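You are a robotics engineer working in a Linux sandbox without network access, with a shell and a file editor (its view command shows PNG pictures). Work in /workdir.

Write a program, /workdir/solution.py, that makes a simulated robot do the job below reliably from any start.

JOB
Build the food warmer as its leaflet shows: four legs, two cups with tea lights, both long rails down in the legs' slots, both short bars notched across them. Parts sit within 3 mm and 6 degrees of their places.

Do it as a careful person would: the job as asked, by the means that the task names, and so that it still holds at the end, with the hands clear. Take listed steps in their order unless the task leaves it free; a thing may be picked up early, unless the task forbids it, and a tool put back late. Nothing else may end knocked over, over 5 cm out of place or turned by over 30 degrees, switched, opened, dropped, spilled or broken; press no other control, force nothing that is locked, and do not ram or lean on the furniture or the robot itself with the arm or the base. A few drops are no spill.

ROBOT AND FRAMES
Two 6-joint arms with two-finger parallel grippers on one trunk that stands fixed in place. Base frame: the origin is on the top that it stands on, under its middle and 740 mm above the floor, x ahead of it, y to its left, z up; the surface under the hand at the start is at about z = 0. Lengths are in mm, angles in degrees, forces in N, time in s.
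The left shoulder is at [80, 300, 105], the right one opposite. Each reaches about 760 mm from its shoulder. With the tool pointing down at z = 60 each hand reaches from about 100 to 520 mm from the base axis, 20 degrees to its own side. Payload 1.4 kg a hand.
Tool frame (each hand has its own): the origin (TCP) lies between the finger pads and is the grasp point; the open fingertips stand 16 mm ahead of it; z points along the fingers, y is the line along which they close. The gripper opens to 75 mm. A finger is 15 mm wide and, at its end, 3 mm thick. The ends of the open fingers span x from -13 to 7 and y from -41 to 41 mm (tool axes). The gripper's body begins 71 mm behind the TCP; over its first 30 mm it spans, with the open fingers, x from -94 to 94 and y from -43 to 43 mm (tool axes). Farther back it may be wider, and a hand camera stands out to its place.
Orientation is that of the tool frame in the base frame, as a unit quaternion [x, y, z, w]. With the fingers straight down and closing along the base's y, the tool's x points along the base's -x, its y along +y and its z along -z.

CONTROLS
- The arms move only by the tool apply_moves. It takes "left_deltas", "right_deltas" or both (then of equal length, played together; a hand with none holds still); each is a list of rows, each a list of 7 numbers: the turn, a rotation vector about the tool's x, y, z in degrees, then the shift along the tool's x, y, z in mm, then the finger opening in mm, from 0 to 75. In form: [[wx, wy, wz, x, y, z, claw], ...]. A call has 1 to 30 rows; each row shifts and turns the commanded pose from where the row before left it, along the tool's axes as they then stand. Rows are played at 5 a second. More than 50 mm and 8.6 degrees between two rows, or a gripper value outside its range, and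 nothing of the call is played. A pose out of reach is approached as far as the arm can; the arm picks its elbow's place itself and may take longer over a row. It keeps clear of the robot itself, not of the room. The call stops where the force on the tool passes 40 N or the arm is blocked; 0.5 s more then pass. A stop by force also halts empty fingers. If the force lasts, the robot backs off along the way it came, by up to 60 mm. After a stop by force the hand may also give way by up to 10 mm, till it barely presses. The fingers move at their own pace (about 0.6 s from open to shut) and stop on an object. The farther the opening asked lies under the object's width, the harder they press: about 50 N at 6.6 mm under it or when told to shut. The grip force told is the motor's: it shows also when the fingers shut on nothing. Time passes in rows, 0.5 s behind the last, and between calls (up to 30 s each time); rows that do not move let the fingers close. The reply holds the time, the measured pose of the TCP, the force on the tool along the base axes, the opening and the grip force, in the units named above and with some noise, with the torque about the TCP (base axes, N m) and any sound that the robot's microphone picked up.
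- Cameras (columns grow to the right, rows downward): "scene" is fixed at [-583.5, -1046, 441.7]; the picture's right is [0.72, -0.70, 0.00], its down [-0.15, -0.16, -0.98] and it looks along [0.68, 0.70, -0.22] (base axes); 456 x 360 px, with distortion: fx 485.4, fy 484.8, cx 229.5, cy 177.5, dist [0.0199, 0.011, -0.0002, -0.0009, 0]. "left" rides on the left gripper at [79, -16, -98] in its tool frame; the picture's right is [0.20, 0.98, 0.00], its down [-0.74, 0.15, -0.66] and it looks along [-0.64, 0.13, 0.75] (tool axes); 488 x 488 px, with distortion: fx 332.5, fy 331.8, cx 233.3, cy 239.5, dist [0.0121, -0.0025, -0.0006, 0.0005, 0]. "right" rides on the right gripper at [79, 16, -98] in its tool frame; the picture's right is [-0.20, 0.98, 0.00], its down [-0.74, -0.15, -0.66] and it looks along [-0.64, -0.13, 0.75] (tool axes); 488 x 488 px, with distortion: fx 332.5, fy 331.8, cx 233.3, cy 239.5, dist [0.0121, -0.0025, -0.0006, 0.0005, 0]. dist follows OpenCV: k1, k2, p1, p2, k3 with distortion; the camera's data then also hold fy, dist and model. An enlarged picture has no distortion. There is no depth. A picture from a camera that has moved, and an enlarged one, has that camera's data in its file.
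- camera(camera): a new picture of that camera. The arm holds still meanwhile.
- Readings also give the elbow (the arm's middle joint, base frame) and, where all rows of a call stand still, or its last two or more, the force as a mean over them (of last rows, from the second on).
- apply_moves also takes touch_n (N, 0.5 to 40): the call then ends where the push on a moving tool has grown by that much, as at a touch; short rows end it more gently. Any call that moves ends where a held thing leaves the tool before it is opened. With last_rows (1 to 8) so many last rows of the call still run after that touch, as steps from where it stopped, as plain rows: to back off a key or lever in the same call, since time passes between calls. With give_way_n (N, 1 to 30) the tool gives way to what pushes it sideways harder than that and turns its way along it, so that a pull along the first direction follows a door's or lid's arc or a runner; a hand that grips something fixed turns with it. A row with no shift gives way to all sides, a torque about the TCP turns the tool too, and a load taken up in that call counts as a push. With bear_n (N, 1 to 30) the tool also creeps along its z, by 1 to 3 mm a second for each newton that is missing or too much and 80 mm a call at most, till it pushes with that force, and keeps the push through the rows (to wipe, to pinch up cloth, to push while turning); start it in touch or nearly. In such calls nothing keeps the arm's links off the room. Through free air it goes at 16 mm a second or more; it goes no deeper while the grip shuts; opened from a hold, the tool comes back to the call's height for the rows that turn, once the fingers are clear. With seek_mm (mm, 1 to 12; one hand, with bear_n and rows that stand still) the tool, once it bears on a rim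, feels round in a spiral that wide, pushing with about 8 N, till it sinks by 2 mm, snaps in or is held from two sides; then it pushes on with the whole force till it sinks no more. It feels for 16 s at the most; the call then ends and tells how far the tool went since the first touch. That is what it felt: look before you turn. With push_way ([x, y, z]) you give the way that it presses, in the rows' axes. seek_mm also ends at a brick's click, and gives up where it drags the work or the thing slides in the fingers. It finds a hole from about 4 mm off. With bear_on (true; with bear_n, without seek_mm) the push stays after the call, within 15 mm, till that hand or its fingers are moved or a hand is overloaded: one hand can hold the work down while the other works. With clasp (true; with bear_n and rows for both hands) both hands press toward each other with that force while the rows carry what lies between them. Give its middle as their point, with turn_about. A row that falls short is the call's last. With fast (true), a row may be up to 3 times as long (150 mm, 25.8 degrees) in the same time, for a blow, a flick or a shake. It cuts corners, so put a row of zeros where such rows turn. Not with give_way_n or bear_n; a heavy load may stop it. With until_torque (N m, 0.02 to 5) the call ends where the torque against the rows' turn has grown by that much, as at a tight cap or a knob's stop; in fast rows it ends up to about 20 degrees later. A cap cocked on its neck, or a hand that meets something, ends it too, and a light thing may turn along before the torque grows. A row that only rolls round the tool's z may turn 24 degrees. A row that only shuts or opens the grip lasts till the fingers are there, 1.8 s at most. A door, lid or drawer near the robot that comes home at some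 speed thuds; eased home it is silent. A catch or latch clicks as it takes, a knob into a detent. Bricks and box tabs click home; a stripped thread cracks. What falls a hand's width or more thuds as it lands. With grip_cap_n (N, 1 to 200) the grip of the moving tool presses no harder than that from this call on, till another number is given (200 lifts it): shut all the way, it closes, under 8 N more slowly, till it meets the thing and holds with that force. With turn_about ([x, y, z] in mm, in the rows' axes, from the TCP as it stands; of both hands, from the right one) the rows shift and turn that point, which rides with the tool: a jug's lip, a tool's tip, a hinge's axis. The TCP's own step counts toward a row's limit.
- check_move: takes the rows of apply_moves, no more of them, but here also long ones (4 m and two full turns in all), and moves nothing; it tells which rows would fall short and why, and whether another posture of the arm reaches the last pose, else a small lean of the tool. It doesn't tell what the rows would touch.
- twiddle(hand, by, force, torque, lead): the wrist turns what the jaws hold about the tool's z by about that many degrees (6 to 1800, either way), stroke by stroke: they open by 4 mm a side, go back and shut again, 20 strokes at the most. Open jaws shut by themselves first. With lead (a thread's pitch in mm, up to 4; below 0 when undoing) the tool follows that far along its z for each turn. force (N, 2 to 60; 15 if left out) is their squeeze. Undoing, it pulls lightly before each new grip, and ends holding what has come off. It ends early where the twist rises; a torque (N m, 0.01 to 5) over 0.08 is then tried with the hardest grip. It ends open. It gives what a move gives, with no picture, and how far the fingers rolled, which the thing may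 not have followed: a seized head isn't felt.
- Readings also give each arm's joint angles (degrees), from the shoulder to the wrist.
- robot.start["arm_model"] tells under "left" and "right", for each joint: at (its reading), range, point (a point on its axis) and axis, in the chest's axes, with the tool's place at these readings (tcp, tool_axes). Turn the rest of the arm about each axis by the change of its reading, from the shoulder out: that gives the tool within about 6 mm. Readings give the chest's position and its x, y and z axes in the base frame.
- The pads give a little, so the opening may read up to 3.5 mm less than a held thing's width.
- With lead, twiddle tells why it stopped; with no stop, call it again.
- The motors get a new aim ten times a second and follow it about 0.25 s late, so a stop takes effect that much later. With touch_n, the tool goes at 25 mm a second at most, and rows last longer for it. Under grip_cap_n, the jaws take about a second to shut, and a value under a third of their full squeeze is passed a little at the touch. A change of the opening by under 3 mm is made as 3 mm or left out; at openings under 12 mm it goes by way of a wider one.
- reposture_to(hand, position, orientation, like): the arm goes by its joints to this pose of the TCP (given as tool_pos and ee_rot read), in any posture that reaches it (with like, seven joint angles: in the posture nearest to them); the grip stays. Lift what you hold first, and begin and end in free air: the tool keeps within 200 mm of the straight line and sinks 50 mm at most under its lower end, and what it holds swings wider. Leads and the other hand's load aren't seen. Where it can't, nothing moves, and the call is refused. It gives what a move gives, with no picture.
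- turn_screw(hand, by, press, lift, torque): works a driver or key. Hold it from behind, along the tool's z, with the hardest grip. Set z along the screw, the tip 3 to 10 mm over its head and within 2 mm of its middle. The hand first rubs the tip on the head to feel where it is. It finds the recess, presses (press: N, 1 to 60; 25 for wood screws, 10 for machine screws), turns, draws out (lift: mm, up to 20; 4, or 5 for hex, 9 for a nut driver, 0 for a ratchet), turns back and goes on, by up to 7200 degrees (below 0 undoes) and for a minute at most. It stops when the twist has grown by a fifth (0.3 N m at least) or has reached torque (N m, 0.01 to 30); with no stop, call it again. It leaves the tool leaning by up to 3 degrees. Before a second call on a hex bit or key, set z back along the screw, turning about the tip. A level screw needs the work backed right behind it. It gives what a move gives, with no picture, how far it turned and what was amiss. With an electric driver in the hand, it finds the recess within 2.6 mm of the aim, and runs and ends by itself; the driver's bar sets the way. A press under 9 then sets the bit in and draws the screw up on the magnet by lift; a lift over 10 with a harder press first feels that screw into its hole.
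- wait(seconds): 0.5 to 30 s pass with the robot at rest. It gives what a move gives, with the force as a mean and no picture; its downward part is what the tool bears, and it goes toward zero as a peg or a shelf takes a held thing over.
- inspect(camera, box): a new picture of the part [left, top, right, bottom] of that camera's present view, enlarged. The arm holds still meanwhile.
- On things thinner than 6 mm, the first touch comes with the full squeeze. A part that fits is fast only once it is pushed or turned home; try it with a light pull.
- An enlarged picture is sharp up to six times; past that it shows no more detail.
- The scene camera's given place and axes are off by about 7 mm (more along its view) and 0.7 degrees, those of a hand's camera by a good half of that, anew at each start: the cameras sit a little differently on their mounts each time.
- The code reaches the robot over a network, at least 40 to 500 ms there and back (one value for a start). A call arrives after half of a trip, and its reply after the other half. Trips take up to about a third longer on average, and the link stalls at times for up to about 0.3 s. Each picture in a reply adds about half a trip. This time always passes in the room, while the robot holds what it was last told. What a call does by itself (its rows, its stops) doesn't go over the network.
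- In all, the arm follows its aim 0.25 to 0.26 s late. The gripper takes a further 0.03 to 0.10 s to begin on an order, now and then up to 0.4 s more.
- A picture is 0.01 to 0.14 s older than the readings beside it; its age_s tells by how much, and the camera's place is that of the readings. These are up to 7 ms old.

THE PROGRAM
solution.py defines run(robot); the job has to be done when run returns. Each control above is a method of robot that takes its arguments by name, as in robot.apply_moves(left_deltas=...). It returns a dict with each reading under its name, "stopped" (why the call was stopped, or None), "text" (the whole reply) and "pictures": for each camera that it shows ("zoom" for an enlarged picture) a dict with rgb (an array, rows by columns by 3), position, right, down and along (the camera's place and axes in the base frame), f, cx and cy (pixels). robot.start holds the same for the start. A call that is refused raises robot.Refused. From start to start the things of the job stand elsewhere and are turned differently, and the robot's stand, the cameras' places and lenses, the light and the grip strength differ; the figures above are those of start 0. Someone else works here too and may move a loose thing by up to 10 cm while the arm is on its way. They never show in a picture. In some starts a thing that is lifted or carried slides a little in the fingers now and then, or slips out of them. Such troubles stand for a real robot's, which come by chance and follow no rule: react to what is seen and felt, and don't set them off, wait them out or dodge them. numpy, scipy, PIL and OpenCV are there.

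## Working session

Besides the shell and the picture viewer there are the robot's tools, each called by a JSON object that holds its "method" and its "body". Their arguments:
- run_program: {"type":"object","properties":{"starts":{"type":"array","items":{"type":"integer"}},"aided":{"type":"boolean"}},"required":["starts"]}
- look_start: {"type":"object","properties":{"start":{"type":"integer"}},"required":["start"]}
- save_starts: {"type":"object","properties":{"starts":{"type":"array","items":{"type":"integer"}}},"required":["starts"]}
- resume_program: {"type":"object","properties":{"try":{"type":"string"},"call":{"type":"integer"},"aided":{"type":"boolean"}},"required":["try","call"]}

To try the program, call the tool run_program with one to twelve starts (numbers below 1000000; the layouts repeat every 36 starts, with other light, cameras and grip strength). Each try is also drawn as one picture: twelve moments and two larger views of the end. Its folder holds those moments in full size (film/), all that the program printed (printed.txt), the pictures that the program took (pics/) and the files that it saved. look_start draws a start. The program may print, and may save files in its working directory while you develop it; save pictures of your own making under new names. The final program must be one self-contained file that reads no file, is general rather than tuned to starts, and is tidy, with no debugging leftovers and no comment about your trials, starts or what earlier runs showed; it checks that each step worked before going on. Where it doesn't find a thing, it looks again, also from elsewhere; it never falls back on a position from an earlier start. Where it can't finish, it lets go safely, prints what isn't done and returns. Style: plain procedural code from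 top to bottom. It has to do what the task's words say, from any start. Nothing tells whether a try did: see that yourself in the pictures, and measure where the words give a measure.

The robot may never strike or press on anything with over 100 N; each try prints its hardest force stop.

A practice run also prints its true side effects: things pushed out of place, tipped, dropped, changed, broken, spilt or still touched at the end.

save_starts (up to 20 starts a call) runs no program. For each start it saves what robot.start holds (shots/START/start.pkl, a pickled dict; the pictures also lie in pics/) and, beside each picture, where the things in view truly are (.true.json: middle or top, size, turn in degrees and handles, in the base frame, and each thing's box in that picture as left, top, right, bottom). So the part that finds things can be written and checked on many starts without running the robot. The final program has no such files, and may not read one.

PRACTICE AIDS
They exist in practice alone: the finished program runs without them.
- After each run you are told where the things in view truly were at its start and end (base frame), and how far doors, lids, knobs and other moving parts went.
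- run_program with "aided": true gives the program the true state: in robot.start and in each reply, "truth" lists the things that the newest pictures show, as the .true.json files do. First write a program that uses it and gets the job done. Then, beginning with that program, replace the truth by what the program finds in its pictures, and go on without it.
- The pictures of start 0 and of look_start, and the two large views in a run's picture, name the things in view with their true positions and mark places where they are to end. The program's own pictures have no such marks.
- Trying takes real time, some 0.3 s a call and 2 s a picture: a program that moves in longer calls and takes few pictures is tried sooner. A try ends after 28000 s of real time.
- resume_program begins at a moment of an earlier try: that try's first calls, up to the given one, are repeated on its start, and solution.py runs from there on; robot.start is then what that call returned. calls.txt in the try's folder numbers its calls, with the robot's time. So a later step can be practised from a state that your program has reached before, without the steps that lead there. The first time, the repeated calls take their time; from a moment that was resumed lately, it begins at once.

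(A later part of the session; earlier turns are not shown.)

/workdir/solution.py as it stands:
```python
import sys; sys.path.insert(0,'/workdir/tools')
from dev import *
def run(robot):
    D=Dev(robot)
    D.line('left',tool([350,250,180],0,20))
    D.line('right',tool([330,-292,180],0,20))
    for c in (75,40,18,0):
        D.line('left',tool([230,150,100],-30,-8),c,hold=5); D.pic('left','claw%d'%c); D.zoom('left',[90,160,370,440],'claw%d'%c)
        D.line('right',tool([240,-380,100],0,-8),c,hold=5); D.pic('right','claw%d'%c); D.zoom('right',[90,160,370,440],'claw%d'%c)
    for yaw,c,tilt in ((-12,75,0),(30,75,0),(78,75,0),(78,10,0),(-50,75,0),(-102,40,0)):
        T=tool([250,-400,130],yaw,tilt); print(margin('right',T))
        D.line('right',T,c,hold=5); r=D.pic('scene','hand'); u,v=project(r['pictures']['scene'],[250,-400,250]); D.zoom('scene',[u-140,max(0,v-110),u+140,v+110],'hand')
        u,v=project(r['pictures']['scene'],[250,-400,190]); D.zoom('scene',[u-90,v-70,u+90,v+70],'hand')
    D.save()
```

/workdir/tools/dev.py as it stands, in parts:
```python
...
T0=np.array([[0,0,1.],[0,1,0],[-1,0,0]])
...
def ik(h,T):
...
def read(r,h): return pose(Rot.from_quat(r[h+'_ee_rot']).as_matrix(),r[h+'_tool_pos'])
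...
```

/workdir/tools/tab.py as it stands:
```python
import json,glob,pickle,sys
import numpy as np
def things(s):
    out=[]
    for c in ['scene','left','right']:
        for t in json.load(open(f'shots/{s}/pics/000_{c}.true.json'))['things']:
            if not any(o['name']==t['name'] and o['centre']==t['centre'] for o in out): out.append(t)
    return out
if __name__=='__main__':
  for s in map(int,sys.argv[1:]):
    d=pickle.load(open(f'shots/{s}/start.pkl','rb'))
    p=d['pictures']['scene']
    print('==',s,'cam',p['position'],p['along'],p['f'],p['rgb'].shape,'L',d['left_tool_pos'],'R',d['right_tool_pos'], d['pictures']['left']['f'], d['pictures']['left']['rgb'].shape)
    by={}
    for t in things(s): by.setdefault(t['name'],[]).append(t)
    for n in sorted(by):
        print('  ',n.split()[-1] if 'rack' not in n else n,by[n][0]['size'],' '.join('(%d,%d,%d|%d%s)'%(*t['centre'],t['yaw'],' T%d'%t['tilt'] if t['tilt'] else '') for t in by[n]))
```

View /workdir/pics/m.png

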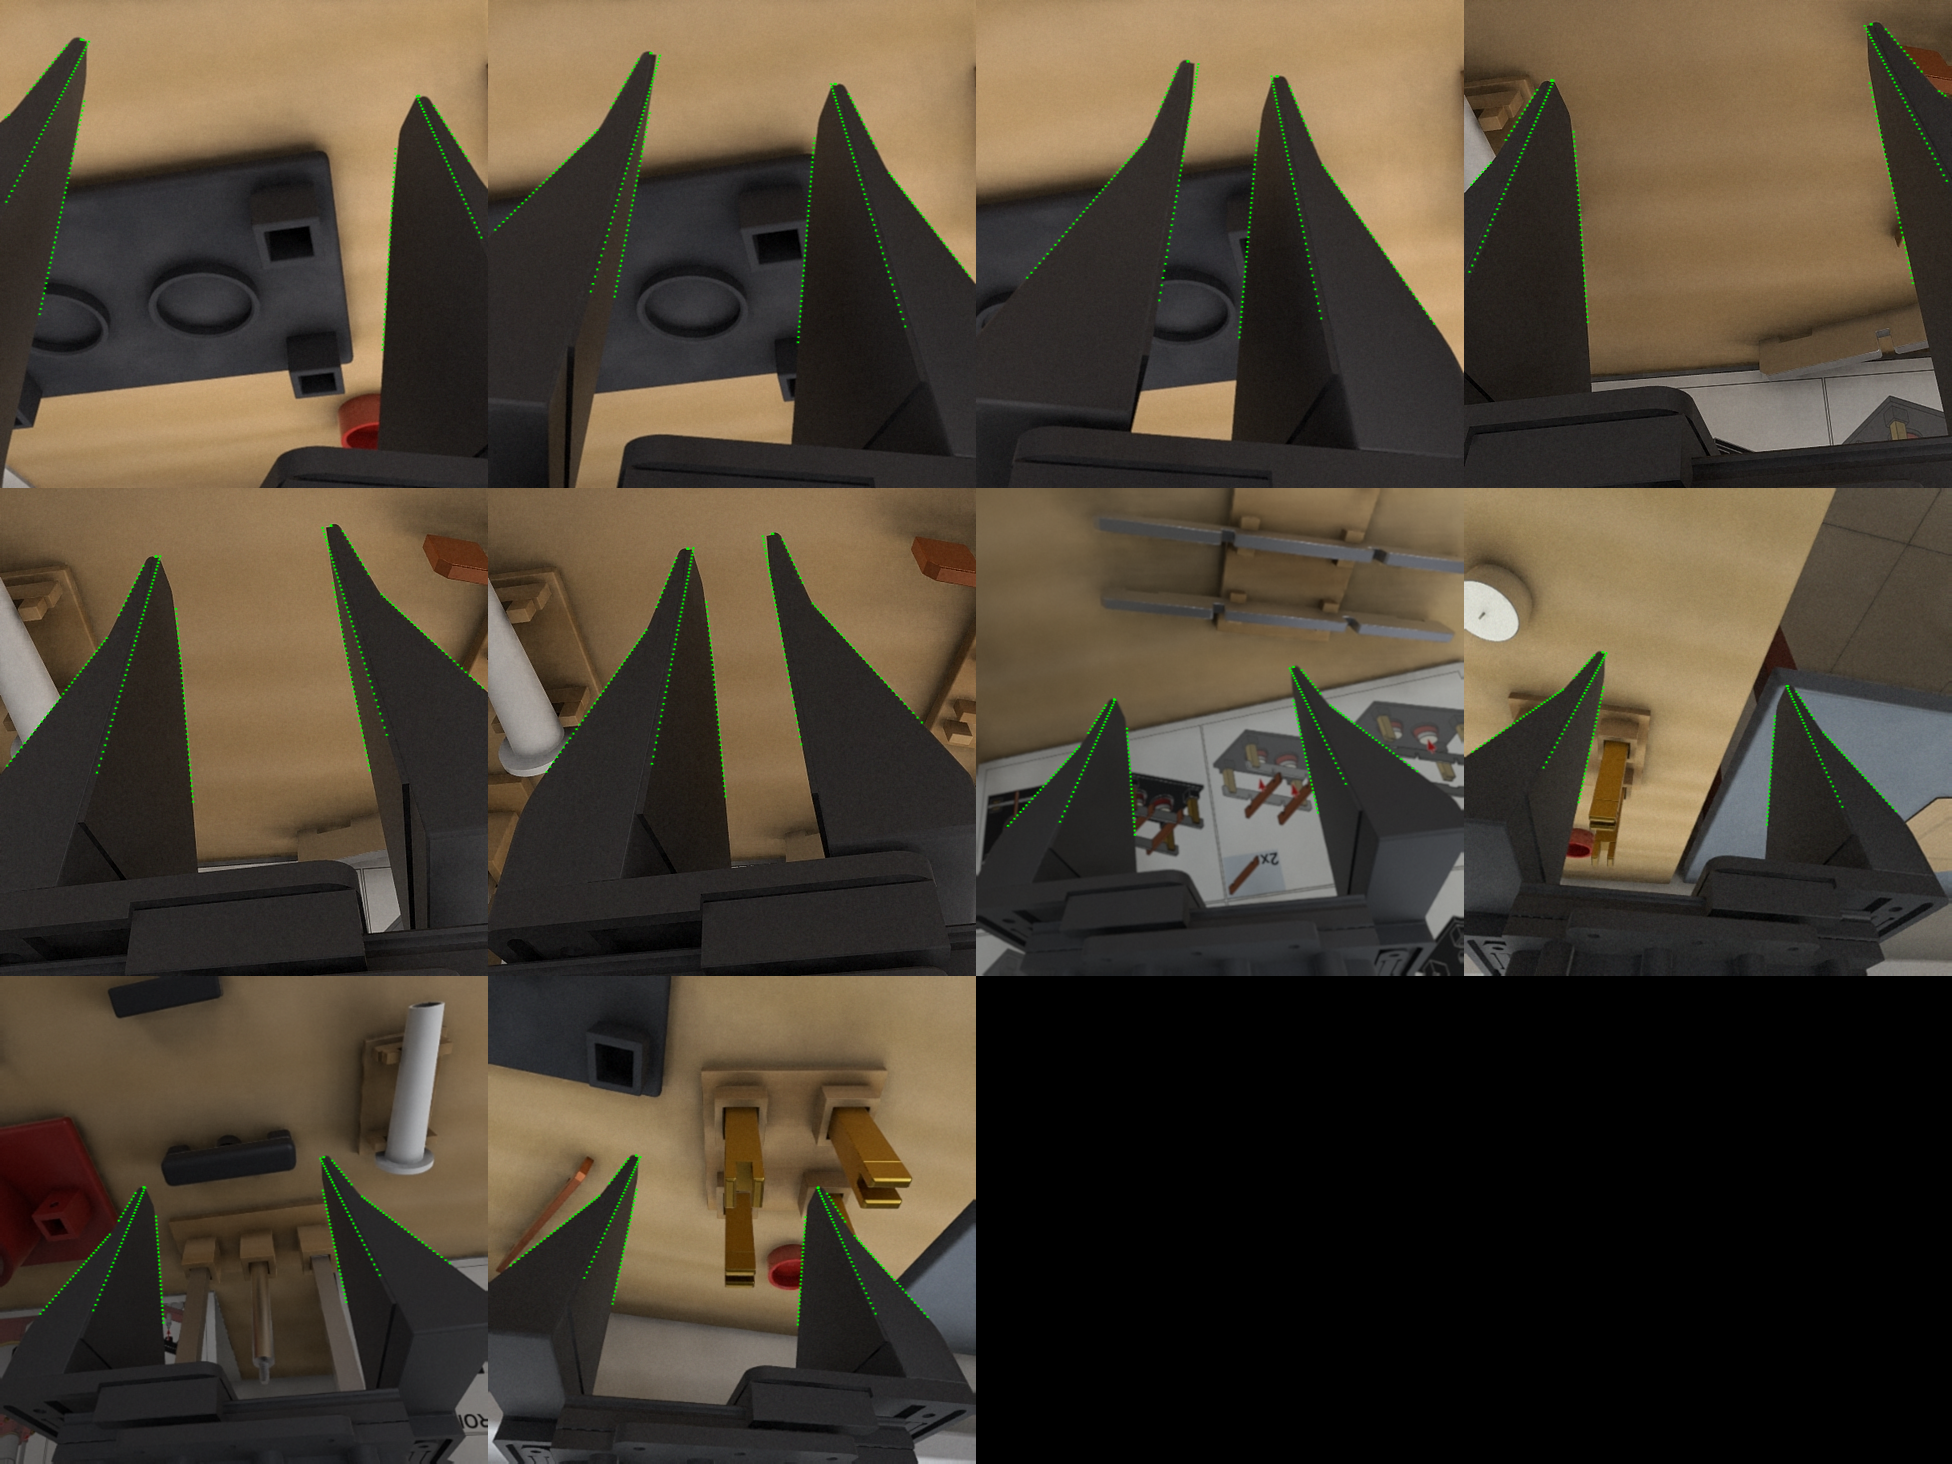

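```bash
mkdir -p /workdir/src; cd /workdir; cat > src/a_geometry.py <<'E'
"""Builds the food warmer: cups, tea lights, legs, rails and bars, in the order of its leaflet.

Poses are 4 x 4 matrices in the base frame, in mm and degrees. Parts are found by their colour and
measured by fitting their edges to the hand cameras' pictures. A part's frame lies in the middle of its
underside, with x along its length or its slot.
"""
import itertools

import cv2
import numpy as np
from numpy.linalg import inv, norm
from scipy.spatial import ConvexHull
from scipy.spatial.transform import Rotation

SIDE = {"left": 1, "right": -1}
OTHER = {"left": "right", "right": "left"}
CORNERS = ((1, 1), (-1, 1), (-1, -1), (1, -1))
state = {}


# ---------------------------------------------------------------- poses and solids

def turn(axis, degrees):
    """A turn about axis 0, 1 or 2. Like shift, it also takes arrays."""
    angle = np.radians(degrees)
    i, j = (axis + 1) % 3, (axis + 2) % 3
    pose = np.tile(np.eye(4), np.shape(angle) + (1, 1))
    pose[..., i, i] = pose[..., j, j] = np.cos(angle)
    pose[..., j, i] = np.sin(angle)
    pose[..., i, j] = -np.sin(angle)
    return pose


def shift(x, y, z):
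    pose = np.tile(np.eye(4), np.broadcast(x, y, z).shape + (1, 1))
    pose[..., 0, 3], pose[..., 1, 3], pose[..., 2, 3] = x, y, z
    return pose


def twist(step):
    """The pose for a shift and a rotation vector, six numbers in all."""
    step = np.asarray(step, float)
    pose = shift(step[..., 0], step[..., 1], step[..., 2])
    pose[..., :3, :3] = Rotation.from_rotvec(np.radians(step[..., 3:])).as_matrix()
    return pose


def untwist(pose):
    return np.concatenate([pose[..., :3, 3], np.degrees(Rotation.from_matrix(pose[..., :3, :3]).as_rotvec())], -1)


def at(pose, points):
    """Points given in the frame of a pose (or of each of many), seen from outside."""
    points = np.asarray(points, float)
    if pose.ndim == 2:
        return points @ pose[:3, :3].T + pose[:3, 3]
    return points @ pose[..., :3, :3].swapaxes(-1, -2) + pose[..., None, :3, 3]


def unit(vectors):
    return vectors / np.maximum(norm(vectors, axis=-1, keepdims=True), 1e-9)


def yaw_of(pose):
    return np.degrees(np.arctan2(pose[1, 0], pose[0, 0]))


def tilt_of(pose):
    return np.degrees(np.arccos(np.clip(pose[2, 2], -1, 1)))


def carry_over(pose):
    """Takes a small twist from the frame of the pose into the outer frame."""
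    axes = pose[:3, :3]
    return np.block([[axes, np.radians(np.cross(pose[:3, 3], axes.T).T)], [np.zeros((3, 3)), axes]])


def doubt(deviations, frame=np.eye(4)):
    """The covariance of a twist that has these deviations in the given frame."""
    carry = carry_over(frame)
    return carry @ np.diag(np.square(deviations)) @ carry.T


def box(low, high):
    """A solid is convex and is kept as its corners and its planes (normal, distance)."""
    low, high = np.minimum(low, high), np.maximum(low, high)
    corners = np.array(list(itertools.product(*zip(low, high))), float)
    return corners, np.c_[np.r_[np.eye(3), -np.eye(3)], np.r_[high, -low]]


def hull(corners):
    planes = np.unique(ConvexHull(corners).equations.round(4), axis=0)
    return np.array(corners, float), planes * [1, 1, 1, -1]


def rim(radius, z, count, centre=(0, 0)):
    angle = np.arange(count) * 2 * np.pi / count
    return np.c_[centre[0] + radius * np.cos(angle), centre[1] + radius * np.sin(angle), np.full(count, z)]


def drum(radius, low, high, centre=(0, 0), count=16):
    return hull(np.r_[rim(radius, low, count, centre), rim(radius, high, count, centre)])


def placed(solids, pose):
    moved = []
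    for corners, planes in solids:
        normals = planes[:, :3] @ pose[:3, :3].T
        moved.append((at(pose, corners), np.c_[normals, planes[:, 3] + normals @ pose[:3, 3]]))
    return moved


def hidden(points, eye, solids, grow):
    """Which of the points lie behind a solid as seen from the eye."""
    result = np.zeros(len(points), bool)
    for _, planes in solids:
        rate = (points - eye) @ planes[:, :3].T
        rate[np.abs(rate) < 1e-9] = 1e-9
        cut = (planes[:, 3] + grow - planes[:, :3] @ eye) / rate
        result |= np.where(rate < 0, cut, 0).max(1) < np.where(rate > 0, cut, 1).min(1).clip(max=1)
    return result


# ---------------------------------------------------------------- the arms

UPPER_ARM, FOREARM, FOREARM_ANGLE = 264, np.hypot(245, 60), np.arctan2(60, 245)
FLANGE_TO_TOOL = turn(1, 90) @ shift(44, 0, 166.3)
LOWEST, HIGHEST = np.array([-140, -88, -88, -88, -88, -118]), np.array([140, 118, 85, 88, 88, 118])
TOOL_DOWN = turn(1, 180)


def links(hand, joints):
    """The frames of elbow, wrist, hand root and tool at these joint angles."""
    q = np.moveaxis(joints, -1, 0)
    elbow = shift(60, 300 * SIDE[hand], 105) @ turn(2, q[0]) @ shift(20, 0, 0) @ turn(1, q[1]) @ shift(0, 0, UPPER_ARM)
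    wrist = elbow @ turn(1, q[2]) @ shift(245, 0, 60)
    root = wrist @ turn(1, q[3]) @ shift(74, 0, 0)
    return elbow, wrist, root, root @ turn(2, q[4]) @ turn(0, q[5]) @ FLANGE_TO_TOOL


def forward(hand, joints):
    return links(hand, joints)[3]


def inverse(hand, pose):
    """The joint angles for a pose of the tool, or for each of many. A stretched elbow is past its limit."""
    flange = shift(-60, -300 * SIDE[hand], -105) @ pose @ inv(FLANGE_TO_TOOL)
    swing = np.arctan2(flange[..., 1, 3], flange[..., 0, 3])
    flange = turn(2, -np.degrees(swing)) @ flange
    side = np.arcsin(np.clip(flange[..., 1, 0], -1, 1))
    pitch = np.arctan2(-flange[..., 2, 0], flange[..., 0, 0])
    roll = np.arctan2(-flange[..., 1, 2], flange[..., 1, 1])
    out, up = flange[..., 0, 3] - 20 - 74 * np.cos(pitch), flange[..., 2, 3] + 74 * np.sin(pitch)
    bend = np.arccos(np.clip((out ** 2 + up ** 2 - UPPER_ARM ** 2 - FOREARM ** 2) / (2 * UPPER_ARM * FOREARM), -1, 1))
    shoulder = np.arctan2(out, up) - np.arctan2(FOREARM * np.sin(bend), UPPER_ARM + FOREARM * np.cos(bend))
    elbow = bend + FOREARM_ANGLE - np.pi / 2
    return np.degrees(np.stack([swing, shoulder, elbow, pitch - shoulder - elbow, side, roll], -1))


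def joint_room(joints):
    """How many degrees the nearest joint limit is away. The elbow's limit lies short of the stretch."""
    return np.minimum(np.minimum(joints - LOWEST, HIGHEST - joints).min(-1), joints[..., 2] + 62)
E
cat > src/b_models.py <<'E'


# ---------------------------------------------------------------- the shapes of parts and fingers

def edge(start, end, radius=0, outward=(0, 0, 0)):
    """With a radius it is the outline of a rounded edge, which shows only toward the outward side."""
    return [np.r_[start, end, radius, outward]]


def loop(points):
    return [e for a, b in zip(points, np.roll(points, -1, 0)) for e in edge(a, b)]


def circle(radius, z, centre=(0, 0)):
    return loop(rim(radius * 1.001, z, 48, centre))


def square(half, z, centre=(0, 0)):
    return loop([(centre[0] + a * half, centre[1] + b * half, z) for a, b in CORNERS])


def tube(inner, outer, low, high):
    stave = [box((inner + 0.1, -0.14 * outer, low), (0.99 * outer, 0.14 * outer, high))]
    return [solid for angle in range(0, 360, 15) for solid in placed(stave, turn(2, angle))]


def base_shape():
    edges, solids = [], [box((-111, -79, 1), (111, 79, 12)), box((-109, -77, 0), (109, 77, 13))]
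    for s in (1, -1):
        edges += edge((-109, s * 77, 10), (109, s * 77, 10), 3, (0, s * 0.7, 0.7))
        edges += edge((s * 109, -77, 10), (s * 109, 77, 10), 3, (s * 0.7, 0, 0.7))
        edges += circle(27.1, 19.1, (s * 40, 0)) + circle(24.3, 19.1, (s * 40, 0))
    for x, y in np.multiply(CORNERS, (90, 56)):
        edges += square(13.73, 35, (x, y)) + square(9.55, 35, (x, y))
        for a, b in np.multiply(CORNERS, 13.73):
            edges += edge((x + a, y + b, 16), (x + a, y + b, 35))
        solids.append(box((x - 13.73, y - 13.73, 13), (x + 13.73, y + 13.73, 35)))
    return edges, solids


def cup_shape():
    edges = circle(23.5, 20) + circle(20.7, 20) + circle(23.5, 0)
    edges += edge((0, 0, 0), (0, 0, 20), 23.5) + edge((0, 0, 20), (0, 0, 0), 23.5)
    return edges, tube(19.8, 23.5, 0, 20) + [drum(23.2, 0, 2.7)]


def light_shape():
    edges = circle(19, 22) + circle(19, 0) + edge((0, 0, 0), (0, 0, 22), 19) + edge((0, 0, 22), (0, 0, 0), 19)
    return edges, [drum(19, 0, 21.9, count=32)]


def leg_shape():
    edges = square(9, 0)
    for a, b in CORNERS:
        edges += edge((a * 9, b * 9, 0), (a * 9, b * 9, 86.5)) + edge((a * 9, b * 3.6, 72), (a * 9, b * 3.6, 86.5))
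        edges += edge((-7.5, a * (6.3 + 1.2 * b), 86.5), (7.5, a * (6.3 + 1.2 * b), 86.5), 1.5, (0, a * b * 0.7, 0.7))
        edges += edge((b * 7.5, a * 5.1, 86.5), (b * 7.5, a * 7.5, 86.5), 1.5, (b * 0.7, 0, 0.7))
    for a in (1, -1):
        edges += edge((a * 9, -3.6, 72), (a * 9, 3.6, 72))
    return edges, [box((-9, -9, 0), (9, 9, 72))] + [box((-9, a * 3.6, 72), (9, a * 9, 87.3)) for a in (1, -1)]


def strip_shape(half_outline, blocks):
    """A flat part 6 mm thick, from half of its outline and the blocks (x0, x1, z0, z1) that fill that half."""
    outline = half_outline + [(-x, z) for x, z in half_outline[::-1]]
    edges = [e for y in (3, -3) for e in loop([(x, y, z) for x, z in outline])]
    edges += [e for x, z in outline for e in edge((x, -3, z), (x, 3, z))]
    return edges, [box((s * x0, -3, z0), (s * x1, 3, z1)) for x0, x1, z0, z1 in blocks for s in (1, -1)]


def rail_shape():
    outline = [(78.4, 0), (80, 1.6), (80, 4), (100, 4), (100, 1.6), (101.6, 0), (112, 0), (112, 20.2), (108.2, 24),
               (46.7, 24), (45.7, 23), (45.7, 11.6), (38.3, 11.6), (38.3, 23), (37.3, 24)]
    return strip_shape(outline, [(0, 37.3, 0, 24), (0, 78.4, 0, 11.6), (46.7, 108.2, 4, 24), (101.6, 112, 0, 20.2)])


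def bar_shape():
    outline = [(51.1, 0), (52.3, 1.2), (52.3, 12.4), (59.7, 12.4), (59.7, 1.2), (60.9, 0), (80, 0), (80, 20.2), (76.2, 24)]
    return strip_shape(outline, [(0, 51.1, 0, 24), (0, 76.2, 12.4, 24), (60.9, 80, 0, 20.2)])


def finger_shape(opening):
    """The edges of both fingers, and the solids of the gripper that its camera sees, in the tool frame."""
    lines = [((8.4, -0.93, 13), (8.76, 2.63, -48)), ((7.32, 3.33, 12), (7.41, 6.61, -7)),
             ((7.64, 7.55, -13), (7.9, 21.01, -46)), ((-6.69, -0.33, 12), (-39.12, 1.4, -24))]
    lines += [((6.25, 0.6, 16), (6.25, 1.9, 16))] * 3
    edges, solids = [], [box((-94, -44, -85), (6, 44, -63))]
    for s in (1, -1):
        for line in lines:
            edges += edge(*(np.add(line, (0, opening / 2, 0)) * (1, s, 1)))
        solids += placed(FINGER[s], shift(0, s * opening / 2, 0))
    return np.array(edges), solids


def finger_solids(s):
    levels = [(15, -4, 0, 2.5), (-10, -25, 0.8, 6.5), (-46, -58, 2.7, 20), (-62, -94, 3.5, 22)]
    rings = [[(x, s * y, z) for x in (back, 7) for y in (inner, outer)] for z, back, inner, outer in levels]
    return [hull(a + b) for a, b in zip(rings, rings[1:])]


FINGER = {s: finger_solids(s) for s in (1, -1)}
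SHAPES = {kind: (np.array(edges), solids) for kind, (edges, solids) in
          dict(base=base_shape(), cup=cup_shape(), light=light_shape(), leg=leg_shape(), rail=rail_shape(),
               bar=bar_shape()).items()}
E
cat > src/c_fit.py <<'E'


# ---------------------------------------------------------------- fitting a shape to pictures

def make_view(picture, hand):
    """A picture without distortion, with the gripper that hides part of it."""
    rgb, focal, centre = picture["rgb"], picture["f"], np.array([picture["cx"], picture["cy"]])
    if "dist" in picture:
        lens = np.array([[focal, 0, centre[0]], [0, picture["fy"], centre[1]], [0, 0, 1]])
        ideal = np.array([[focal, 0, centre[0]], [0, focal, centre[1]], [0, 0, 1]])
        maps = cv2.initUndistortRectifyMap(lens, np.array(picture["dist"]), None, ideal, rgb.shape[1::-1], cv2.CV_32FC1)
        rgb = cv2.remap(rgb, *maps, cv2.INTER_CUBIC, borderMode=cv2.BORDER_REPLICATE)
    view = dict(image=cv2.GaussianBlur(rgb.astype(np.float32) + 12, (0, 0), 0.7), focal=focal, centre=centre,
                hand=hand, joints=state["joints"][hand], opening=state["opening"][hand], maps={})
    view["rgb"] = rgb  #DBG
    return locate_view(view)


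def locate_view(view):
    """Gives a view its place by the arm's latest calibration."""
    tool = true_pose(view["hand"], view["joints"])
    view.update(tool=tool, pose=tool @ state["mount"][view["hand"]], gripper=placed(finger_shape(view["opening"])[1], tool))
    return view


def pixels(view, points):
    local = (points - view["pose"][:3, 3]) @ view["pose"][:3, :3]
    return local[..., :2] / np.maximum(local[..., 2:], 1) * view["focal"] + view["centre"]


def in_sight(view, points, blockers, border=4):
    """Which points lie in the picture with no blocker in front of them."""
    uv, eye = pixels(view, points), view["pose"][:3, 3]
    free = ((points - eye) @ view["pose"][:3, 2] > 20) & (uv > border).all(1)
    free &= (uv < np.array(view["image"].shape[1::-1]) - 1 - border).all(1)
    free[free] = ~hidden(points[free], eye, blockers, 0.8)
    return free


def edge_points(view, shape, pose, blockers, spacing, border=4):
    """Points on the visible edges of a shape, in its own frame, and the edges' directions there."""
    edges, solids = shape
    eye = at(inv(pose), view["pose"][:3, 3])
    length = norm(pixels(view, at(pose, edges[:, :3])) - pixels(view, at(pose, edges[:, 3:6])), axis=1)
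    count = np.clip(length / spacing + np.arange(len(edges)) * 0.618 % 1, 0, 150).astype(int)
    rows = np.repeat(edges, count, 0)
    share = (np.arange(len(rows)) - np.repeat(np.cumsum(count) - count, count) + 0.5) / np.repeat(count, count)
    along = rows[:, 3:6] - rows[:, :3]
    points = rows[:, :3] + along * share[:, None]
    across = unit(np.cross(along, points - eye))
    facing = (across * rows[:, 7:]).sum(1)
    points += across * np.where(facing < 0, -rows[:, 6], rows[:, 6])[:, None]
    keep = in_sight(view, at(pose, points), blockers, border) & ((np.abs(facing) > 0.7) | ~rows[:, 7:].any(1))
    keep[keep] = ~hidden(points[keep], eye, solids, -0.15)
    return points[keep], unit(along[keep])


def edge_geometry(view, points, along, pose):
    """Where edge points lie in the picture, their normals there, and how far a twist moves them that way."""
    uv = pixels(view, at(pose, points))
    normals = unit(pixels(view, at(pose, points + 0.1 * along)) - uv)[:, ::-1] * (-1, 1)
    in_camera = inv(view["pose"]) @ pose
    local = at(in_camera, points)
    slope = np.c_[normals, -(normals * local[:, :2]).sum(1) / local[:, 2]] * view["focal"] / local[:, 2:]
    slope = slope @ in_camera[:3, :3]
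    return uv, normals, np.c_[slope, np.radians(np.cross(points, slope))]


def edges_across(view, uv, normals, reach):
    """The offsets and strengths of the picture's edges along each normal."""
    steps = np.arange(-reach - 1, reach + 1.01, 0.5)
    colours = 0
    for aside in (-1.5, 0, 1.5):
        spots = (uv + aside * normals[:, ::-1] * (1, -1))[:, None] + steps[:, None] * normals[:, None]
        colours += cv2.remap(view["image"], spots.astype(np.float32), None, cv2.INTER_CUBIC,
                             borderMode=cv2.BORDER_REPLICATE) / 3
    change = (colours[:, 2:] - colours[:, :-2]) / colours[:, 1:-1]
    contrast = np.sqrt(change.mean(2) ** 2 + 9 * change.var(2))
    linear = contrast * colours.mean(2)[:, 1:-1] ** 2
    before, here, after = linear[:, :-2], linear[:, 1:-1], linear[:, 2:]
    peak, contrast = (here > before) & (here >= after), contrast[:, 1:-1]
    offsets = steps[2:-2] + 0.25 * (before - after) / np.minimum(before - 2 * here + after, -1e-9) * peak
    return offsets, peak * contrast ** 2 / (contrast ** 2 + 0.03 ** 2) * np.minimum(contrast / 0.15 + 0.4, 1)


def edge_maps(view, spread):
    """For each of twelve directions, how much of an edge there is within so many pixels."""
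    maps = view["maps"]
    if not maps:
        logs = np.log(view["image"])
        logs = logs + 2 * (logs - logs.mean(2, keepdims=True))
        dx, dy = cv2.Sobel(logs, cv2.CV_32F, 1, 0) / 8, cv2.Sobel(logs, cv2.CV_32F, 0, 1) / 8
        cos, sin = (cv2.GaussianBlur(m.mean(2), (0, 0), 1) for m in (dx * dx - dy * dy, 2 * dx * dy))
        size = np.hypot(cos, sin) + 1e-9
        strength = size / (size + 0.025 ** 2) * np.minimum(1.3 * size / cv2.dilate(size, np.ones((5, 5))), 1)
        match = (np.maximum(cos * np.cos(a) + sin * np.sin(a), 0) / size for a in np.arange(12) * np.pi / 6)
        maps[0] = [(255 * strength * np.square(m * m)).astype(np.uint8) for m in match]
    if spread not in maps:
        disc = cv2.getStructuringElement(cv2.MORPH_ELLIPSE, (2 * spread + 1,) * 2)
        wide = [cv2.GaussianBlur(cv2.dilate(m, disc), (0, 0), 0.5 + spread / 2) for m in maps[0]]
        maps[spread] = np.pad(wide, ((0, 0), (1, 1), (1, 1)), constant_values=38)
    return maps[spread]


def search(view, shape, guess, covariance, blockers, keep=5):
    """The few poses within the given doubt at which the shape's edges best meet the picture's."""
    random = np.random.default_rng(0)
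    points, along = edge_points(view, shape, guess, blockers, 5, -10)
    if len(points) < 8:
        return [guess]
    chosen = random.permutation(len(points))[:160]
    points = points[chosen]
    uv, normals, _ = edge_geometry(view, points, along[chosen], guess)
    direction = np.round(np.arctan2(normals[:, 1], normals[:, 0]) * 12 / np.pi).astype(int) % 12
    variances, axes = np.linalg.eigh(covariance)
    scale = (axes * np.sqrt(variances.clip(0))).T

    def project(trials):
        return pixels(view, at(guess @ twist(trials @ scale), points))

    def score(trials, spread):
        maps = edge_maps(view, spread)
        spots = np.rint(project(trials) + 1).astype(int).clip(0, np.array(maps.shape[:0:-1]) - 1)
        return maps[direction, spots[..., 1], spots[..., 0]].mean(1) / 255 - 0.004 * (trials ** 2).sum(1)

    motion = (project(0.01 * np.eye(6)) - uv).reshape(6, -1) / 0.01
    metric = motion @ motion.T / len(points)
    trials = random.normal(size=(2500, 6)) * np.linspace(0, 2, 2500)[:, None] ** 0.4
    for spread in [s for s in (12, 6, 3, 1) if s < max(0.6 * np.sqrt(np.trace(metric)), 2)]:
        stride = np.linalg.cholesky(inv(metric / (0.6 * spread) ** 2 + 4 * np.eye(6))).T
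        trials = trials[np.argsort(-score(trials, spread))[:30]]
        for size in (1, 1, 1, 0.5, 0.5):
            near = trials[:, None] + size * random.normal(size=(30, 24, 6)) @ stride
            near[:, 0] = trials
            scores = score(near.reshape(-1, 6), spread).reshape(30, -1)
            trials = near[np.arange(30), scores.argmax(1)]
    best = []
    for trial in trials[np.argsort(-scores.max(1))]:
        if all((trial - other) @ metric @ (trial - other) > 4 for other in best):
            best.append(trial)
    return [guess @ twist(trial @ scale) for trial in best[:keep]]


def refine(views, shape, pose, guess, covariance, blockers, widths=(3, 1.5, 1, 0.7)):
    """Draws a pose onto the pictures' edges. Gives it with its covariance and the share of edges found."""
    prior = inv(covariance + 1e-6 * np.eye(6))
    for width in widths:
        found = []
        for view, solids in zip(views, blockers):
            points, along = edge_points(view, shape, pose, solids, 4)
            if len(points) > 2:
                uv, normals, slopes = edge_geometry(view, points, along, pose)
                found.append((slopes, *edges_across(view, uv, normals, int(3 * width + 1))))
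        if not found:
            return guess, covariance, 0.0
        slopes, offsets, strengths = (np.concatenate(column) for column in zip(*found))
        step, off_guess = np.zeros(6), untwist(inv(guess) @ pose)
        for _ in range(6):
            votes = strengths * np.exp(-0.5 * ((offsets - (slopes @ step)[:, None]) / width) ** 2)
            weight = 1 / (votes.sum(1) + 0.25) / (2 * width) ** 2
            information = slopes.T @ (slopes * (weight * votes.sum(1))[:, None]) + prior
            step = np.linalg.solve(information, slopes.T @ (weight * (votes * offsets).sum(1)) - prior @ off_guess)
        pose = pose @ twist(step)
    return pose, inv(information), votes.max(1).sum() / (len(votes) + 10)


def fit(views, kind, guess, covariance, others=()):
    """The pose of a part in views of it, its covariance, and the share of its edges that were found."""
    blockers = [view["gripper"] + list(others) for view in views]
    starts = search(views[0], SHAPES[kind], guess, covariance, blockers[0])
    result = max((refine(views, SHAPES[kind], start, guess, covariance, blockers) for start in starts), key=lambda r: r[2])
    dbg.fitted(views, kind, SHAPES[kind], result, blockers, guess)  #DBG
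    return result
E
cat > src/d_arm.py <<'E'


# ---------------------------------------------------------------- readings and calibration

def note(reply):
    """Keeps the readings of a reply."""
    for hand in SIDE:
        pose = shift(*reply[hand + "_tool_pos"])
        pose[:3, :3] = Rotation.from_quat(reply[hand + "_ee_rot"]).as_matrix()
        state["joints"][hand] = inverse(hand, pose)
        state["opening"][hand] = reply[hand + "_opening"]
    state["reply"] = reply
    dbg.noted(reply)  #DBG
    return reply


def arm_errors(hand, errors=None):
    """An arm's six joint offsets and the twist of its tool, out of the vector of all that is calibrated."""
    errors = state["errors"] if errors is None else errors
    return np.split(errors[:12] if hand == "left" else errors[12:24], 2)


def true_pose(hand, joints=None, errors=None):
    """Where the tool truly is at these readings, or now."""
    offsets, tool = arm_errors(hand, errors)
    return forward(hand, (state["joints"][hand] if joints is None else joints) + offsets) @ twist(tool)


def readings_for(hand, pose):
    """What the joints read when the tool truly is at this pose."""
    offsets, tool = arm_errors(hand)
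    return inverse(hand, pose @ inv(twist(tool))) - offsets


def base_pose(errors=None):
    x, y, yaw = (state["errors"] if errors is None else errors)[24:]
    return shift(x, y, 0) @ turn(2, yaw)


def begin(robot):
    state.clear()
    state.update(robot=robot, joints={}, opening={}, mount={}, errors=np.zeros(27), parts=[], held={},
                 doubts=np.diag(np.square(([1.5] * 6 + [1] * 3 + [0.3] * 3) * 2 + [1000, 1000, 100])))
    note(robot.start)
    state.update(aim=dict(state["joints"]), claw=dict(state["opening"]))
    for hand in SIDE:
        picture = robot.start["pictures"][hand]
        camera = shift(*picture["position"])
        camera[:3, :3] = Rotation.from_matrix(np.c_[picture["right"], picture["down"], picture["along"]]).as_matrix()
        state["mount"][hand] = inv(true_pose(hand)) @ camera


def photo(hand):
    return make_view(state["robot"].camera(camera=hand)["pictures"][hand], hand)


def close_up(view, points, margin=12):
    """An enlarged picture of the part of a view that holds these points."""
    size = view["image"].shape[0]
    uv = pixels(view, np.asarray(points, float)).clip(0, size)
    half = np.clip(np.ptp(uv, axis=0).max() / 2 + margin, size / 10, size / 2 - 1)
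    middle = ((uv.min(0) + uv.max(0)) / 2).clip(half + 0.5, size - half - 0.5)
    reply = state["robot"].inspect(camera=view["hand"], box=np.r_[middle - half, middle + half].round(1).tolist())
    return make_view(reply["pictures"]["zoom"], view["hand"])


def calibrate_mount(hand, views):
    """Finds where a hand's camera sits from how it sees the fingers."""
    tool, mount = true_pose(hand, views[0]["joints"]), state["mount"][hand]
    shape, covariance = finger_shape(views[0]["opening"]), doubt((3, 3, 5, 0.3, 0.4, 0.3), mount)
    fits = [refine(views, shape, start, tool, covariance, [[]] * len(views))
            for start in search(views[0], shape, tool, covariance, [])]
    seen, _, share = max(fits, key=lambda r: r[2])
    dbg.fitted(views, "fingers", shape, (seen, _, share), [[]] * len(views), tool)  #DBG
    state["mount"][hand] = inv(seen) @ tool @ mount
    return share > 0.4


def base_sighting(view, errors):
    return inv(true_pose(view["hand"], view["joints"], errors) @ state["mount"][view["hand"]]) @ base_pose(errors)


def sighting_model(view, errors):
    """Where the base should be in the camera's frame, and how that changes with each calibrated number."""
    expected = base_sighting(view, errors)
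    changed = np.array([base_sighting(view, errors + 0.01 * row) for row in np.eye(27)])
    return expected, untwist(inv(expected) @ changed).T / 0.01


def play_doubt(view, pose):
    """What the play in the joints leaves open about a thing at this pose."""
    return doubt((0.6, 0.6, 0.6, 0.2, 0.2, 0.2), inv(pose) @ view["tool"])


def base_doubt(view):
    slopes = sighting_model(view, state["errors"])[1]
    return slopes @ state["doubts"] @ slopes.T + play_doubt(view, base_pose())


def learn_from_base(view, seen, covariance):
    """One step of an iterated Kalman filter for the arm's errors and the base's place."""
    measured, noise = inv(view["pose"]) @ seen, 4 * covariance + play_doubt(view, seen)
    before = errors = state["errors"]
    for _ in range(3):
        expected, slopes = sighting_model(view, errors)
        gain = state["doubts"] @ slopes.T @ inv(slopes @ state["doubts"] @ slopes.T + noise)
        errors = before + gain @ (untwist(inv(expected) @ measured) + slopes @ (errors - before))
    state.update(errors=errors, doubts=state["doubts"] - gain @ slopes @ state["doubts"])


# ---------------------------------------------------------------- moving

def play(hand, path, claw=None, rest=0, **options):
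    """Leads an arm's aim through a list of joint angles and then rests for some rows."""
    claw = state["claw"][hand] if claw is None else float(np.clip(claw, 0, 75))
    path = [state["aim"][hand]] + list(path) + [path[-1] if len(path) else state["aim"][hand]] * rest
    poses = forward(hand, np.array(path))
    rows = [[*step[3:], *step[:3], claw] for step in untwist(inv(poses[:-1]) @ poses[1:]).tolist()]
    state["claw"][hand] = claw
    for first in range(0, len(rows), 30):
        state["aim"][hand] = path[min(first + 30, len(rows))]
        reply = note(state["robot"].apply_moves(**{hand + "_deltas": rows[first:first + 30]}, **options))
        if reply["stopped"]:
            dbg.say("STOP", reply["stopped"])  #DBG
            state["aim"][hand] = state["joints"][hand]
            return False
    return True


def between(hand, start, end, stride=40):
    """Joint angles from start to end in rows of at most that length."""
    poses = forward(hand, np.linspace(start, end, 21))
    steps = untwist(inv(poses[:-1]) @ poses[1:])
    count = max(norm(steps[:, :3], axis=1).max() / stride, norm(steps[:, 3:], axis=1).max() / min(stride / 4, 8)) * 20
    return list(np.linspace(start, end, int(count) + 2)[1:])
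E
cat > tools/dbg.py <<'E'
import numpy as np, cv2, pickle, os, time
np.set_printoptions(precision=2,suppress=True,linewidth=170)
G={}; LOG=[]; N=[0]; T0=time.time(); CALLS=[0]; SAVE=[True]
def attach(g): G.clear(); G['g']=g
def say(*a):
    s=' '.join(('%.2f'%x if isinstance(x,(float,np.floating)) else str(x)) for x in a)
    if SAVE[0]:
        with open('dbg.txt','a') as f: f.write('[%3d %4.0fs] %s\n'%(CALLS[0],time.time()-T0,s))
    else: print(s)
def noted(r):
    st=G['g']['state']
    if 'aim' in st:
        LOG.append(dict(call=CALLS[0],aim={k:np.array(v) for k,v in st['aim'].items()},q=dict(st['joints']),r={k:v for k,v in r.items() if k not in('pictures','arm_model','truth')}))
def overlay(v,shape,pose,bl,im=None,col=(0,255,0),step=5):
    g=G['g']
    if im is None: im=v['rgb'][:,:,::-1].copy()
    P,D=g['edge_points'](v,shape,pose,bl,step)
    for u in g['pixels'](v,g['at'](pose,P)): cv2.circle(im,(int(u[0]*16),int(u[1]*16)),8,col,-1,cv2.LINE_AA,4)
    return im
def fitted(views,kind,shape,res,blockers,guess):
    g=G['g']; N[0]+=1
    say('fit',N[0],kind,'share',res[2],'off',g['untwist'](np.linalg.inv(guess)@res[0]),'sd',np.sqrt(np.diag(res[1])))
    if not SAVE[0]: return
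    os.makedirs('fits',exist_ok=True)
    for i,(v,b) in enumerate(zip(views,blockers)):
        im=overlay(v,shape,res[0],b); cv2.putText(im,'%d %s %.2f'%(N[0],kind,res[2]),(4,482),0,0.5,(0,255,255),1)
        cv2.imwrite('fits/%03d_%d_%s.jpg'%(N[0],i,kind),im,[1,88])
    pickle.dump(dict(views=[pack(v) for v in views],kind=kind,res=res,blockers=blockers,guess=guess),open('fits/%03d.pkl'%N[0],'wb'))
def pack(v):
    d={k:x for k,x in v.items() if k not in('image','maps','rgb','colours')}; d['png']=cv2.imencode('.png',v['rgb'])[1]; return d
def unpack(d):
    v=dict(d); v['rgb']=cv2.imdecode(d['png'],1); v['image']=cv2.GaussianBlur(v['rgb'].astype(np.float32)+12,(0,0),0.7); v['maps']={}; return v
class Wrap:
    def __init__(s,r): s.r=r; s.start=r.start; s.Refused=r.Refused; s.truth=r.start.get('truth')
    def __getattr__(s,k):
        f=getattr(s.r,k)
        def call(**kw):
            CALLS[0]+=1; r=f(**kw)
            if 'truth' in r and r.get('pictures'): s.truth=r['truth']
            return r
        return call
def save(): pickle.dump(LOG,open('log.pkl','wb'))
E
cat > tools/build.py <<'E'
import sys,glob,re
final='final' in sys.argv
src=''.join(open(f).read() for f in sorted(glob.glob('/workdir/src/[a-z]_*.py')))
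if final:
    src=''.join(l for l in src.splitlines(True) if '#DBG' not in l)
    open('/workdir/solution.py','w').write(src)
else:
    lib=src+"\nimport sys; sys.path.insert(0,'/workdir/tools')\nimport dbg; dbg.attach(globals())\n"
    open('/workdir/tools/lib.py','w').write(lib)
    exp=open(sys.argv[1]).read() if len(sys.argv)>1 else ''
    open('/workdir/solution.py','w').write(lib+exp+"""
_run=run
def run(robot):
    try: _run(dbg.Wrap(robot))
    finally: dbg.save()
""")
E
mkdir -p exp; python tools/tab.py 0; python tools/build.py 2>&1 | tail -1; cat > /tmp/t.py <<'E'
import sys; sys.path.insert(0,'/workdir/tools')
import lib,dev,numpy as np
for h in ('left','right'):
    T=dev.tool([350,100,80],20,25,8); q=lib.inverse(h,T); print(q,dev.ik(h,T),np.abs(lib.forward(h,q)-T).max())
import pickle
d=pickle.load(open('shots/0/start.pkl','rb')); print(d['pictures']['left']['right'].tolist(),d['pictures']['left']['position'].tolist()); print(d['text'])
E
python /tmp/t.py
```

```text
== 0 cam [ -583.5 -1046.    441.7] [ 0.6784  0.7013 -0.219 ] 485.4 (360, 456, 3) L [399.8, 291.9, 115.7] R [399.2, -293.3, 122.4] 332.5 (488, 488, 3)
   bar rack [80.0, 160.0, 18.0] (370,-273,9|-91)
   base [224.0, 160.0, 35.0] (347,20,18|-80)
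   leg rack [112.0, 112.0, 28.0] (447,254,14|-104)
   rail [224.0, 6.0, 24.0] (233,-299,12|-96) (520,27,12|-79)
   cup [47.0, 47.0, 20.0] (305,284,10|53) (207,-82,10|89)
   bar [160.0, 6.0, 24.0] (139,-109,12|-102) (350,-273,20|-91)
   leg [18.0, 18.0, 88.0] (424,292,52|-104) (486,277,52|-14) (409,230,52|-14) (471,215,52|-104)
   light [38.0, 38.0, 24.0] (156,156,12|61) (317,365,12|96)
   leaflet [420.0, 193.0, 265.0] (583,-315,133|-90)
[-40.66  17.48   4.33  62.87  25.66 -61.22] [ 40.66  17.48   0.    94.33  62.87 115.66  61.22] 2.842170943040401e-14
[ 53.74  35.32 -20.26  49.59  -6.7   30.45] [53.74 35.32  0.   69.74 49.59 96.7  30.45] 2.842170943040401e-14
[-0.2083, 0.9779, -0.0222] [320.5, 277.9, 214.1]
time: 0.0
left_tool_pos: [399.8, 291.9, 115.7]
left_ee_rot: [-0.003, 1.0, -0.01, 0.003]
left_wrist_force: [0.1, 0.2, 0.4]
left_ft_torque: [-0.03, -0.03, -0.03]
left_opening: 75.0
left_gripper_force: 0.1
left_joint angles: [0.6, 24.7, 0.0, 76.4, 78.5, 88.8, 1.0]
left_elbow: [191.0, 299.1, 345.1]
right_tool_pos: [399.2, -293.3, 122.4]
right_ee_rot: [0.004, 1.0, 0.009, -0.004]
right_wrist_force: [-0.1, 0.4, -0.3]
right_ft_torque: [0.03, 0.0, -0.04]
right_opening: 75.0
right_gripper_force: 0.1
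right_joint angles: [0.5, 25.6, 0.0, 73.9, 81.1, 89.0, 1.0]
right_elbow: [194.2, -299.1, 343.1]
chest position: [-0.2, 0.1, 104.9]
chest axes: [[1.0, 0.0, 0.0], [0.0, 1.0, 0.0], [0.0, 0.0, 1.0]]
```

```bash
cd /workdir; cat > exp/common.py <<'E'
DRAG = np.array([0.6, 1.7, 1.1, 1.3, 0.7, 0.9])
def tool_at(p,yaw=0,tilt=0,lean=0): return shift(*p)@turn(2,yaw)@turn(1,-tilt)@turn(0,lean)@TOOL_DOWN
def look_pose(hand,target,dist,yaw,tilt,lean=0):
    R=tool_at((0,0,0),yaw,tilt,lean); return shift(*(np.array(target)-at(R@state['mount'][hand],dist*unit(np.array([0,-0.35,1])))))@R
def goto(hand,T,claw=None,stride=40,rest=1):
    return play(hand,between(hand,state['aim'][hand],readings_for(hand,T),stride),claw,rest)
def err(hand,T):
    P=true_pose(hand); return np.r_[P[:3,3]-T[:3,3],untwist(P@inv(T))[3:]]
def settle(hand,T,tol=1.0,tries=8,point=(0,0,0),ang=1.0):
    goal=readings_for(hand,T)
    for i in range(tries):
        q=state['joints'][hand]; e=goal-q; P=true_pose(hand); d=at(P,point)-at(T,point)
        if norm(d)<tol and norm(err(hand,T)[3:])<ang: break
        lever=norm(at(forward(hand,q+np.eye(6)),[point])[:,0]-at(forward(hand,q),point),axis=1)
        lag=state['aim'][hand]-q; s=np.sign(e); need=(np.abs(e)*lever>tol*0.4)|(np.abs(e)>ang*0.5)
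        new=np.where(need,s*np.maximum(lag*s,0.6*DRAG)+0.8*e,lag*0.9)
        play(hand,[q+new])
    dbg.say('settle',i,err(hand,T),'lag',state['aim'][hand]-state['joints'][hand])
def straight(hand,A,B,stride,claw=None,rest=0,**kw):
    n=int(np.ceil(norm(A[:3,3]-B[:3,3])/stride)); d=untwist(inv(A)@B)
    Q=np.array([readings_for(hand,A@twist(d*k/n)) for k in range(n+1)]); lag=state['aim'][hand]-Q[0]
    m=Q[-1]-Q[0]; lag2=np.where(np.abs(m)>0.5,np.sign(m)*DRAG*0.8,lag)
    return play(hand,list(Q[1:]+lag2),claw,rest,**kw)
def truth(name):
    out=[]
    for t in state['truth0']:
        if t['name'].endswith(name): out.append(shift(t['centre'][0],t['centre'][1],t['centre'][2]-t['size'][2]/2)@turn(2,t['yaw']))
    return out
def start(robot,hands=('left',)):
    begin(robot); state['truth0']=robot.start['truth']
    B=truth('base')[0]; state['errors'][24:]=B[0,3],B[1,3],yaw_of(B); state['doubts'][24:,24:]=np.diag([25,25,4.])
    for h in hands:
        T=tool_at((300,300*SIDE[h],170),0,8); r=robot.reposture_to(hand=h,position=T[:3,3].tolist(),orientation=Rotation.from_matrix(T[:3,:3]).as_quat().tolist()); note(r); state['aim'][h]=inverse(h,T)
        v=photo(h); z=close_up(v,at(v['tool'],[(7,45,16),(7,-45,16),(7,55,-40),(7,-55,-40)])); calibrate_mount(h,[v,z])
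        az=np.degrees(np.arctan2(B[1,3]-300*SIDE[h],B[0,3]-60))
        for yaw,tilt,lean,dist in ((0,15,0,290),(60,25,0,270),(-60,25,0,270),(0,40,0,300),(25,20,25,280),(-25,20,-25,280),(0,5,0,230)):
            T=look_pose(h,B[:3,3]+[0,0,15],dist,0,0); R=turn(2,az)@turn(1,-tilt)@turn(0,lean)@turn(2,yaw)@TOOL_DOWN
            T=shift(*(B[:3,3]+[0,0,15]-at(R@state['mount'][h],dist*unit(np.array([0,-0.35,1])))))@R
            room=joint_room(readings_for(h,T)); dbg.say('view',T[:3,3],room)
            if room<2: continue
            goto(h,T,rest=2); v=photo(h); seen,cov,share=fit([v],'base',base_pose(),base_doubt(v))
            if share>0.4: learn_from_base(v,seen,cov)
            dbg.say('errors',state['errors'][:12] if h=='left' else state['errors'][12:24],state['errors'][24:])
    dbg.say('sd',np.sqrt(np.diag(state['doubts'])))
def ends(kind,pose): return at(pose,np.concatenate([s[0] for s in SHAPES[kind][1]]))
E
cat > exp/e1b.py <<'E'
def run(robot):
    h='left'; start(robot)
    legs=truth('leg'); L=min(legs,key=lambda T:T[0,3]); others=[s for T in legs if T is not L for s in placed(SHAPES['leg'][1],T)]
    G=shift(0,0,62)@turn(1,-10)@TOOL_DOWN   # tool in leg
    T=shift(0,0,75)@L@G; print(joint_room(readings_for(h,T)))
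    goto(h,shift(0,0,30)@T@turn(1,-6),50); goto(h,T,rest=2)
    v=photo(h); z=close_up(v,ends('leg',L))
    L,cov,share=fit([z,v],'leg',L,doubt((3,3,1,.7,.7,2))+play_doubt(v,L),others)
    settle(h,shift(0,0,40)@L@G,2); straight(h,shift(0,0,40)@L@G,L@G,8,rest=1); settle(h,L@G,1)
    v=photo(h); z=close_up(v,ends('leg',L))
    L,cov,share=fit([z,v],'leg',L,doubt((1,1,1,.7,.7,1)),others); dbg.say('in tool before',untwist(G@inv(true_pose(h))@L))
    play(h,[],0,5); dbg.say(state['reply']['text'])
    A=true_pose(h); straight(h,A,shift(0,0,100)@A,6,rest=2); dbg.say(state['reply']['text'])
    v=photo(h); L=v['tool']@inv(G); z=close_up(v,ends('leg',L)); z2=close_up(v,at(L,[(0,0,0),(0,0,10)]),25)
    L,cov,share=fit([z,v],'leg',L,doubt((2,1,2,2,4,2),G),[]); dbg.say('in tool after',untwist(G@inv(true_pose(h))@L))
    H=inv(v['tool'])@L
    # show the foot to the right hand's camera
    T=tool_at((330,90,170),-40,10); goto(h,T,rest=2); foot=(true_pose(h)@H)[:3,3]
    R=look_pose('right',foot,170,50,55); print(R[:3,3],joint_room(inverse('right',R)))
    r=robot.reposture_to(hand='right',position=R[:3,3].tolist(),orientation=Rotation.from_matrix(R[:3,:3]).as_quat().tolist()); note(r); state['aim']['right']=inverse('right',R)
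    v=photo('right'); z=close_up(v,[foot],60)
    r=robot.camera(camera='scene'); 
E
cat exp/common.py exp/e1b.py > exp/cur.py; python tools/build.py exp/cur.py
```

```text
(no output)
```

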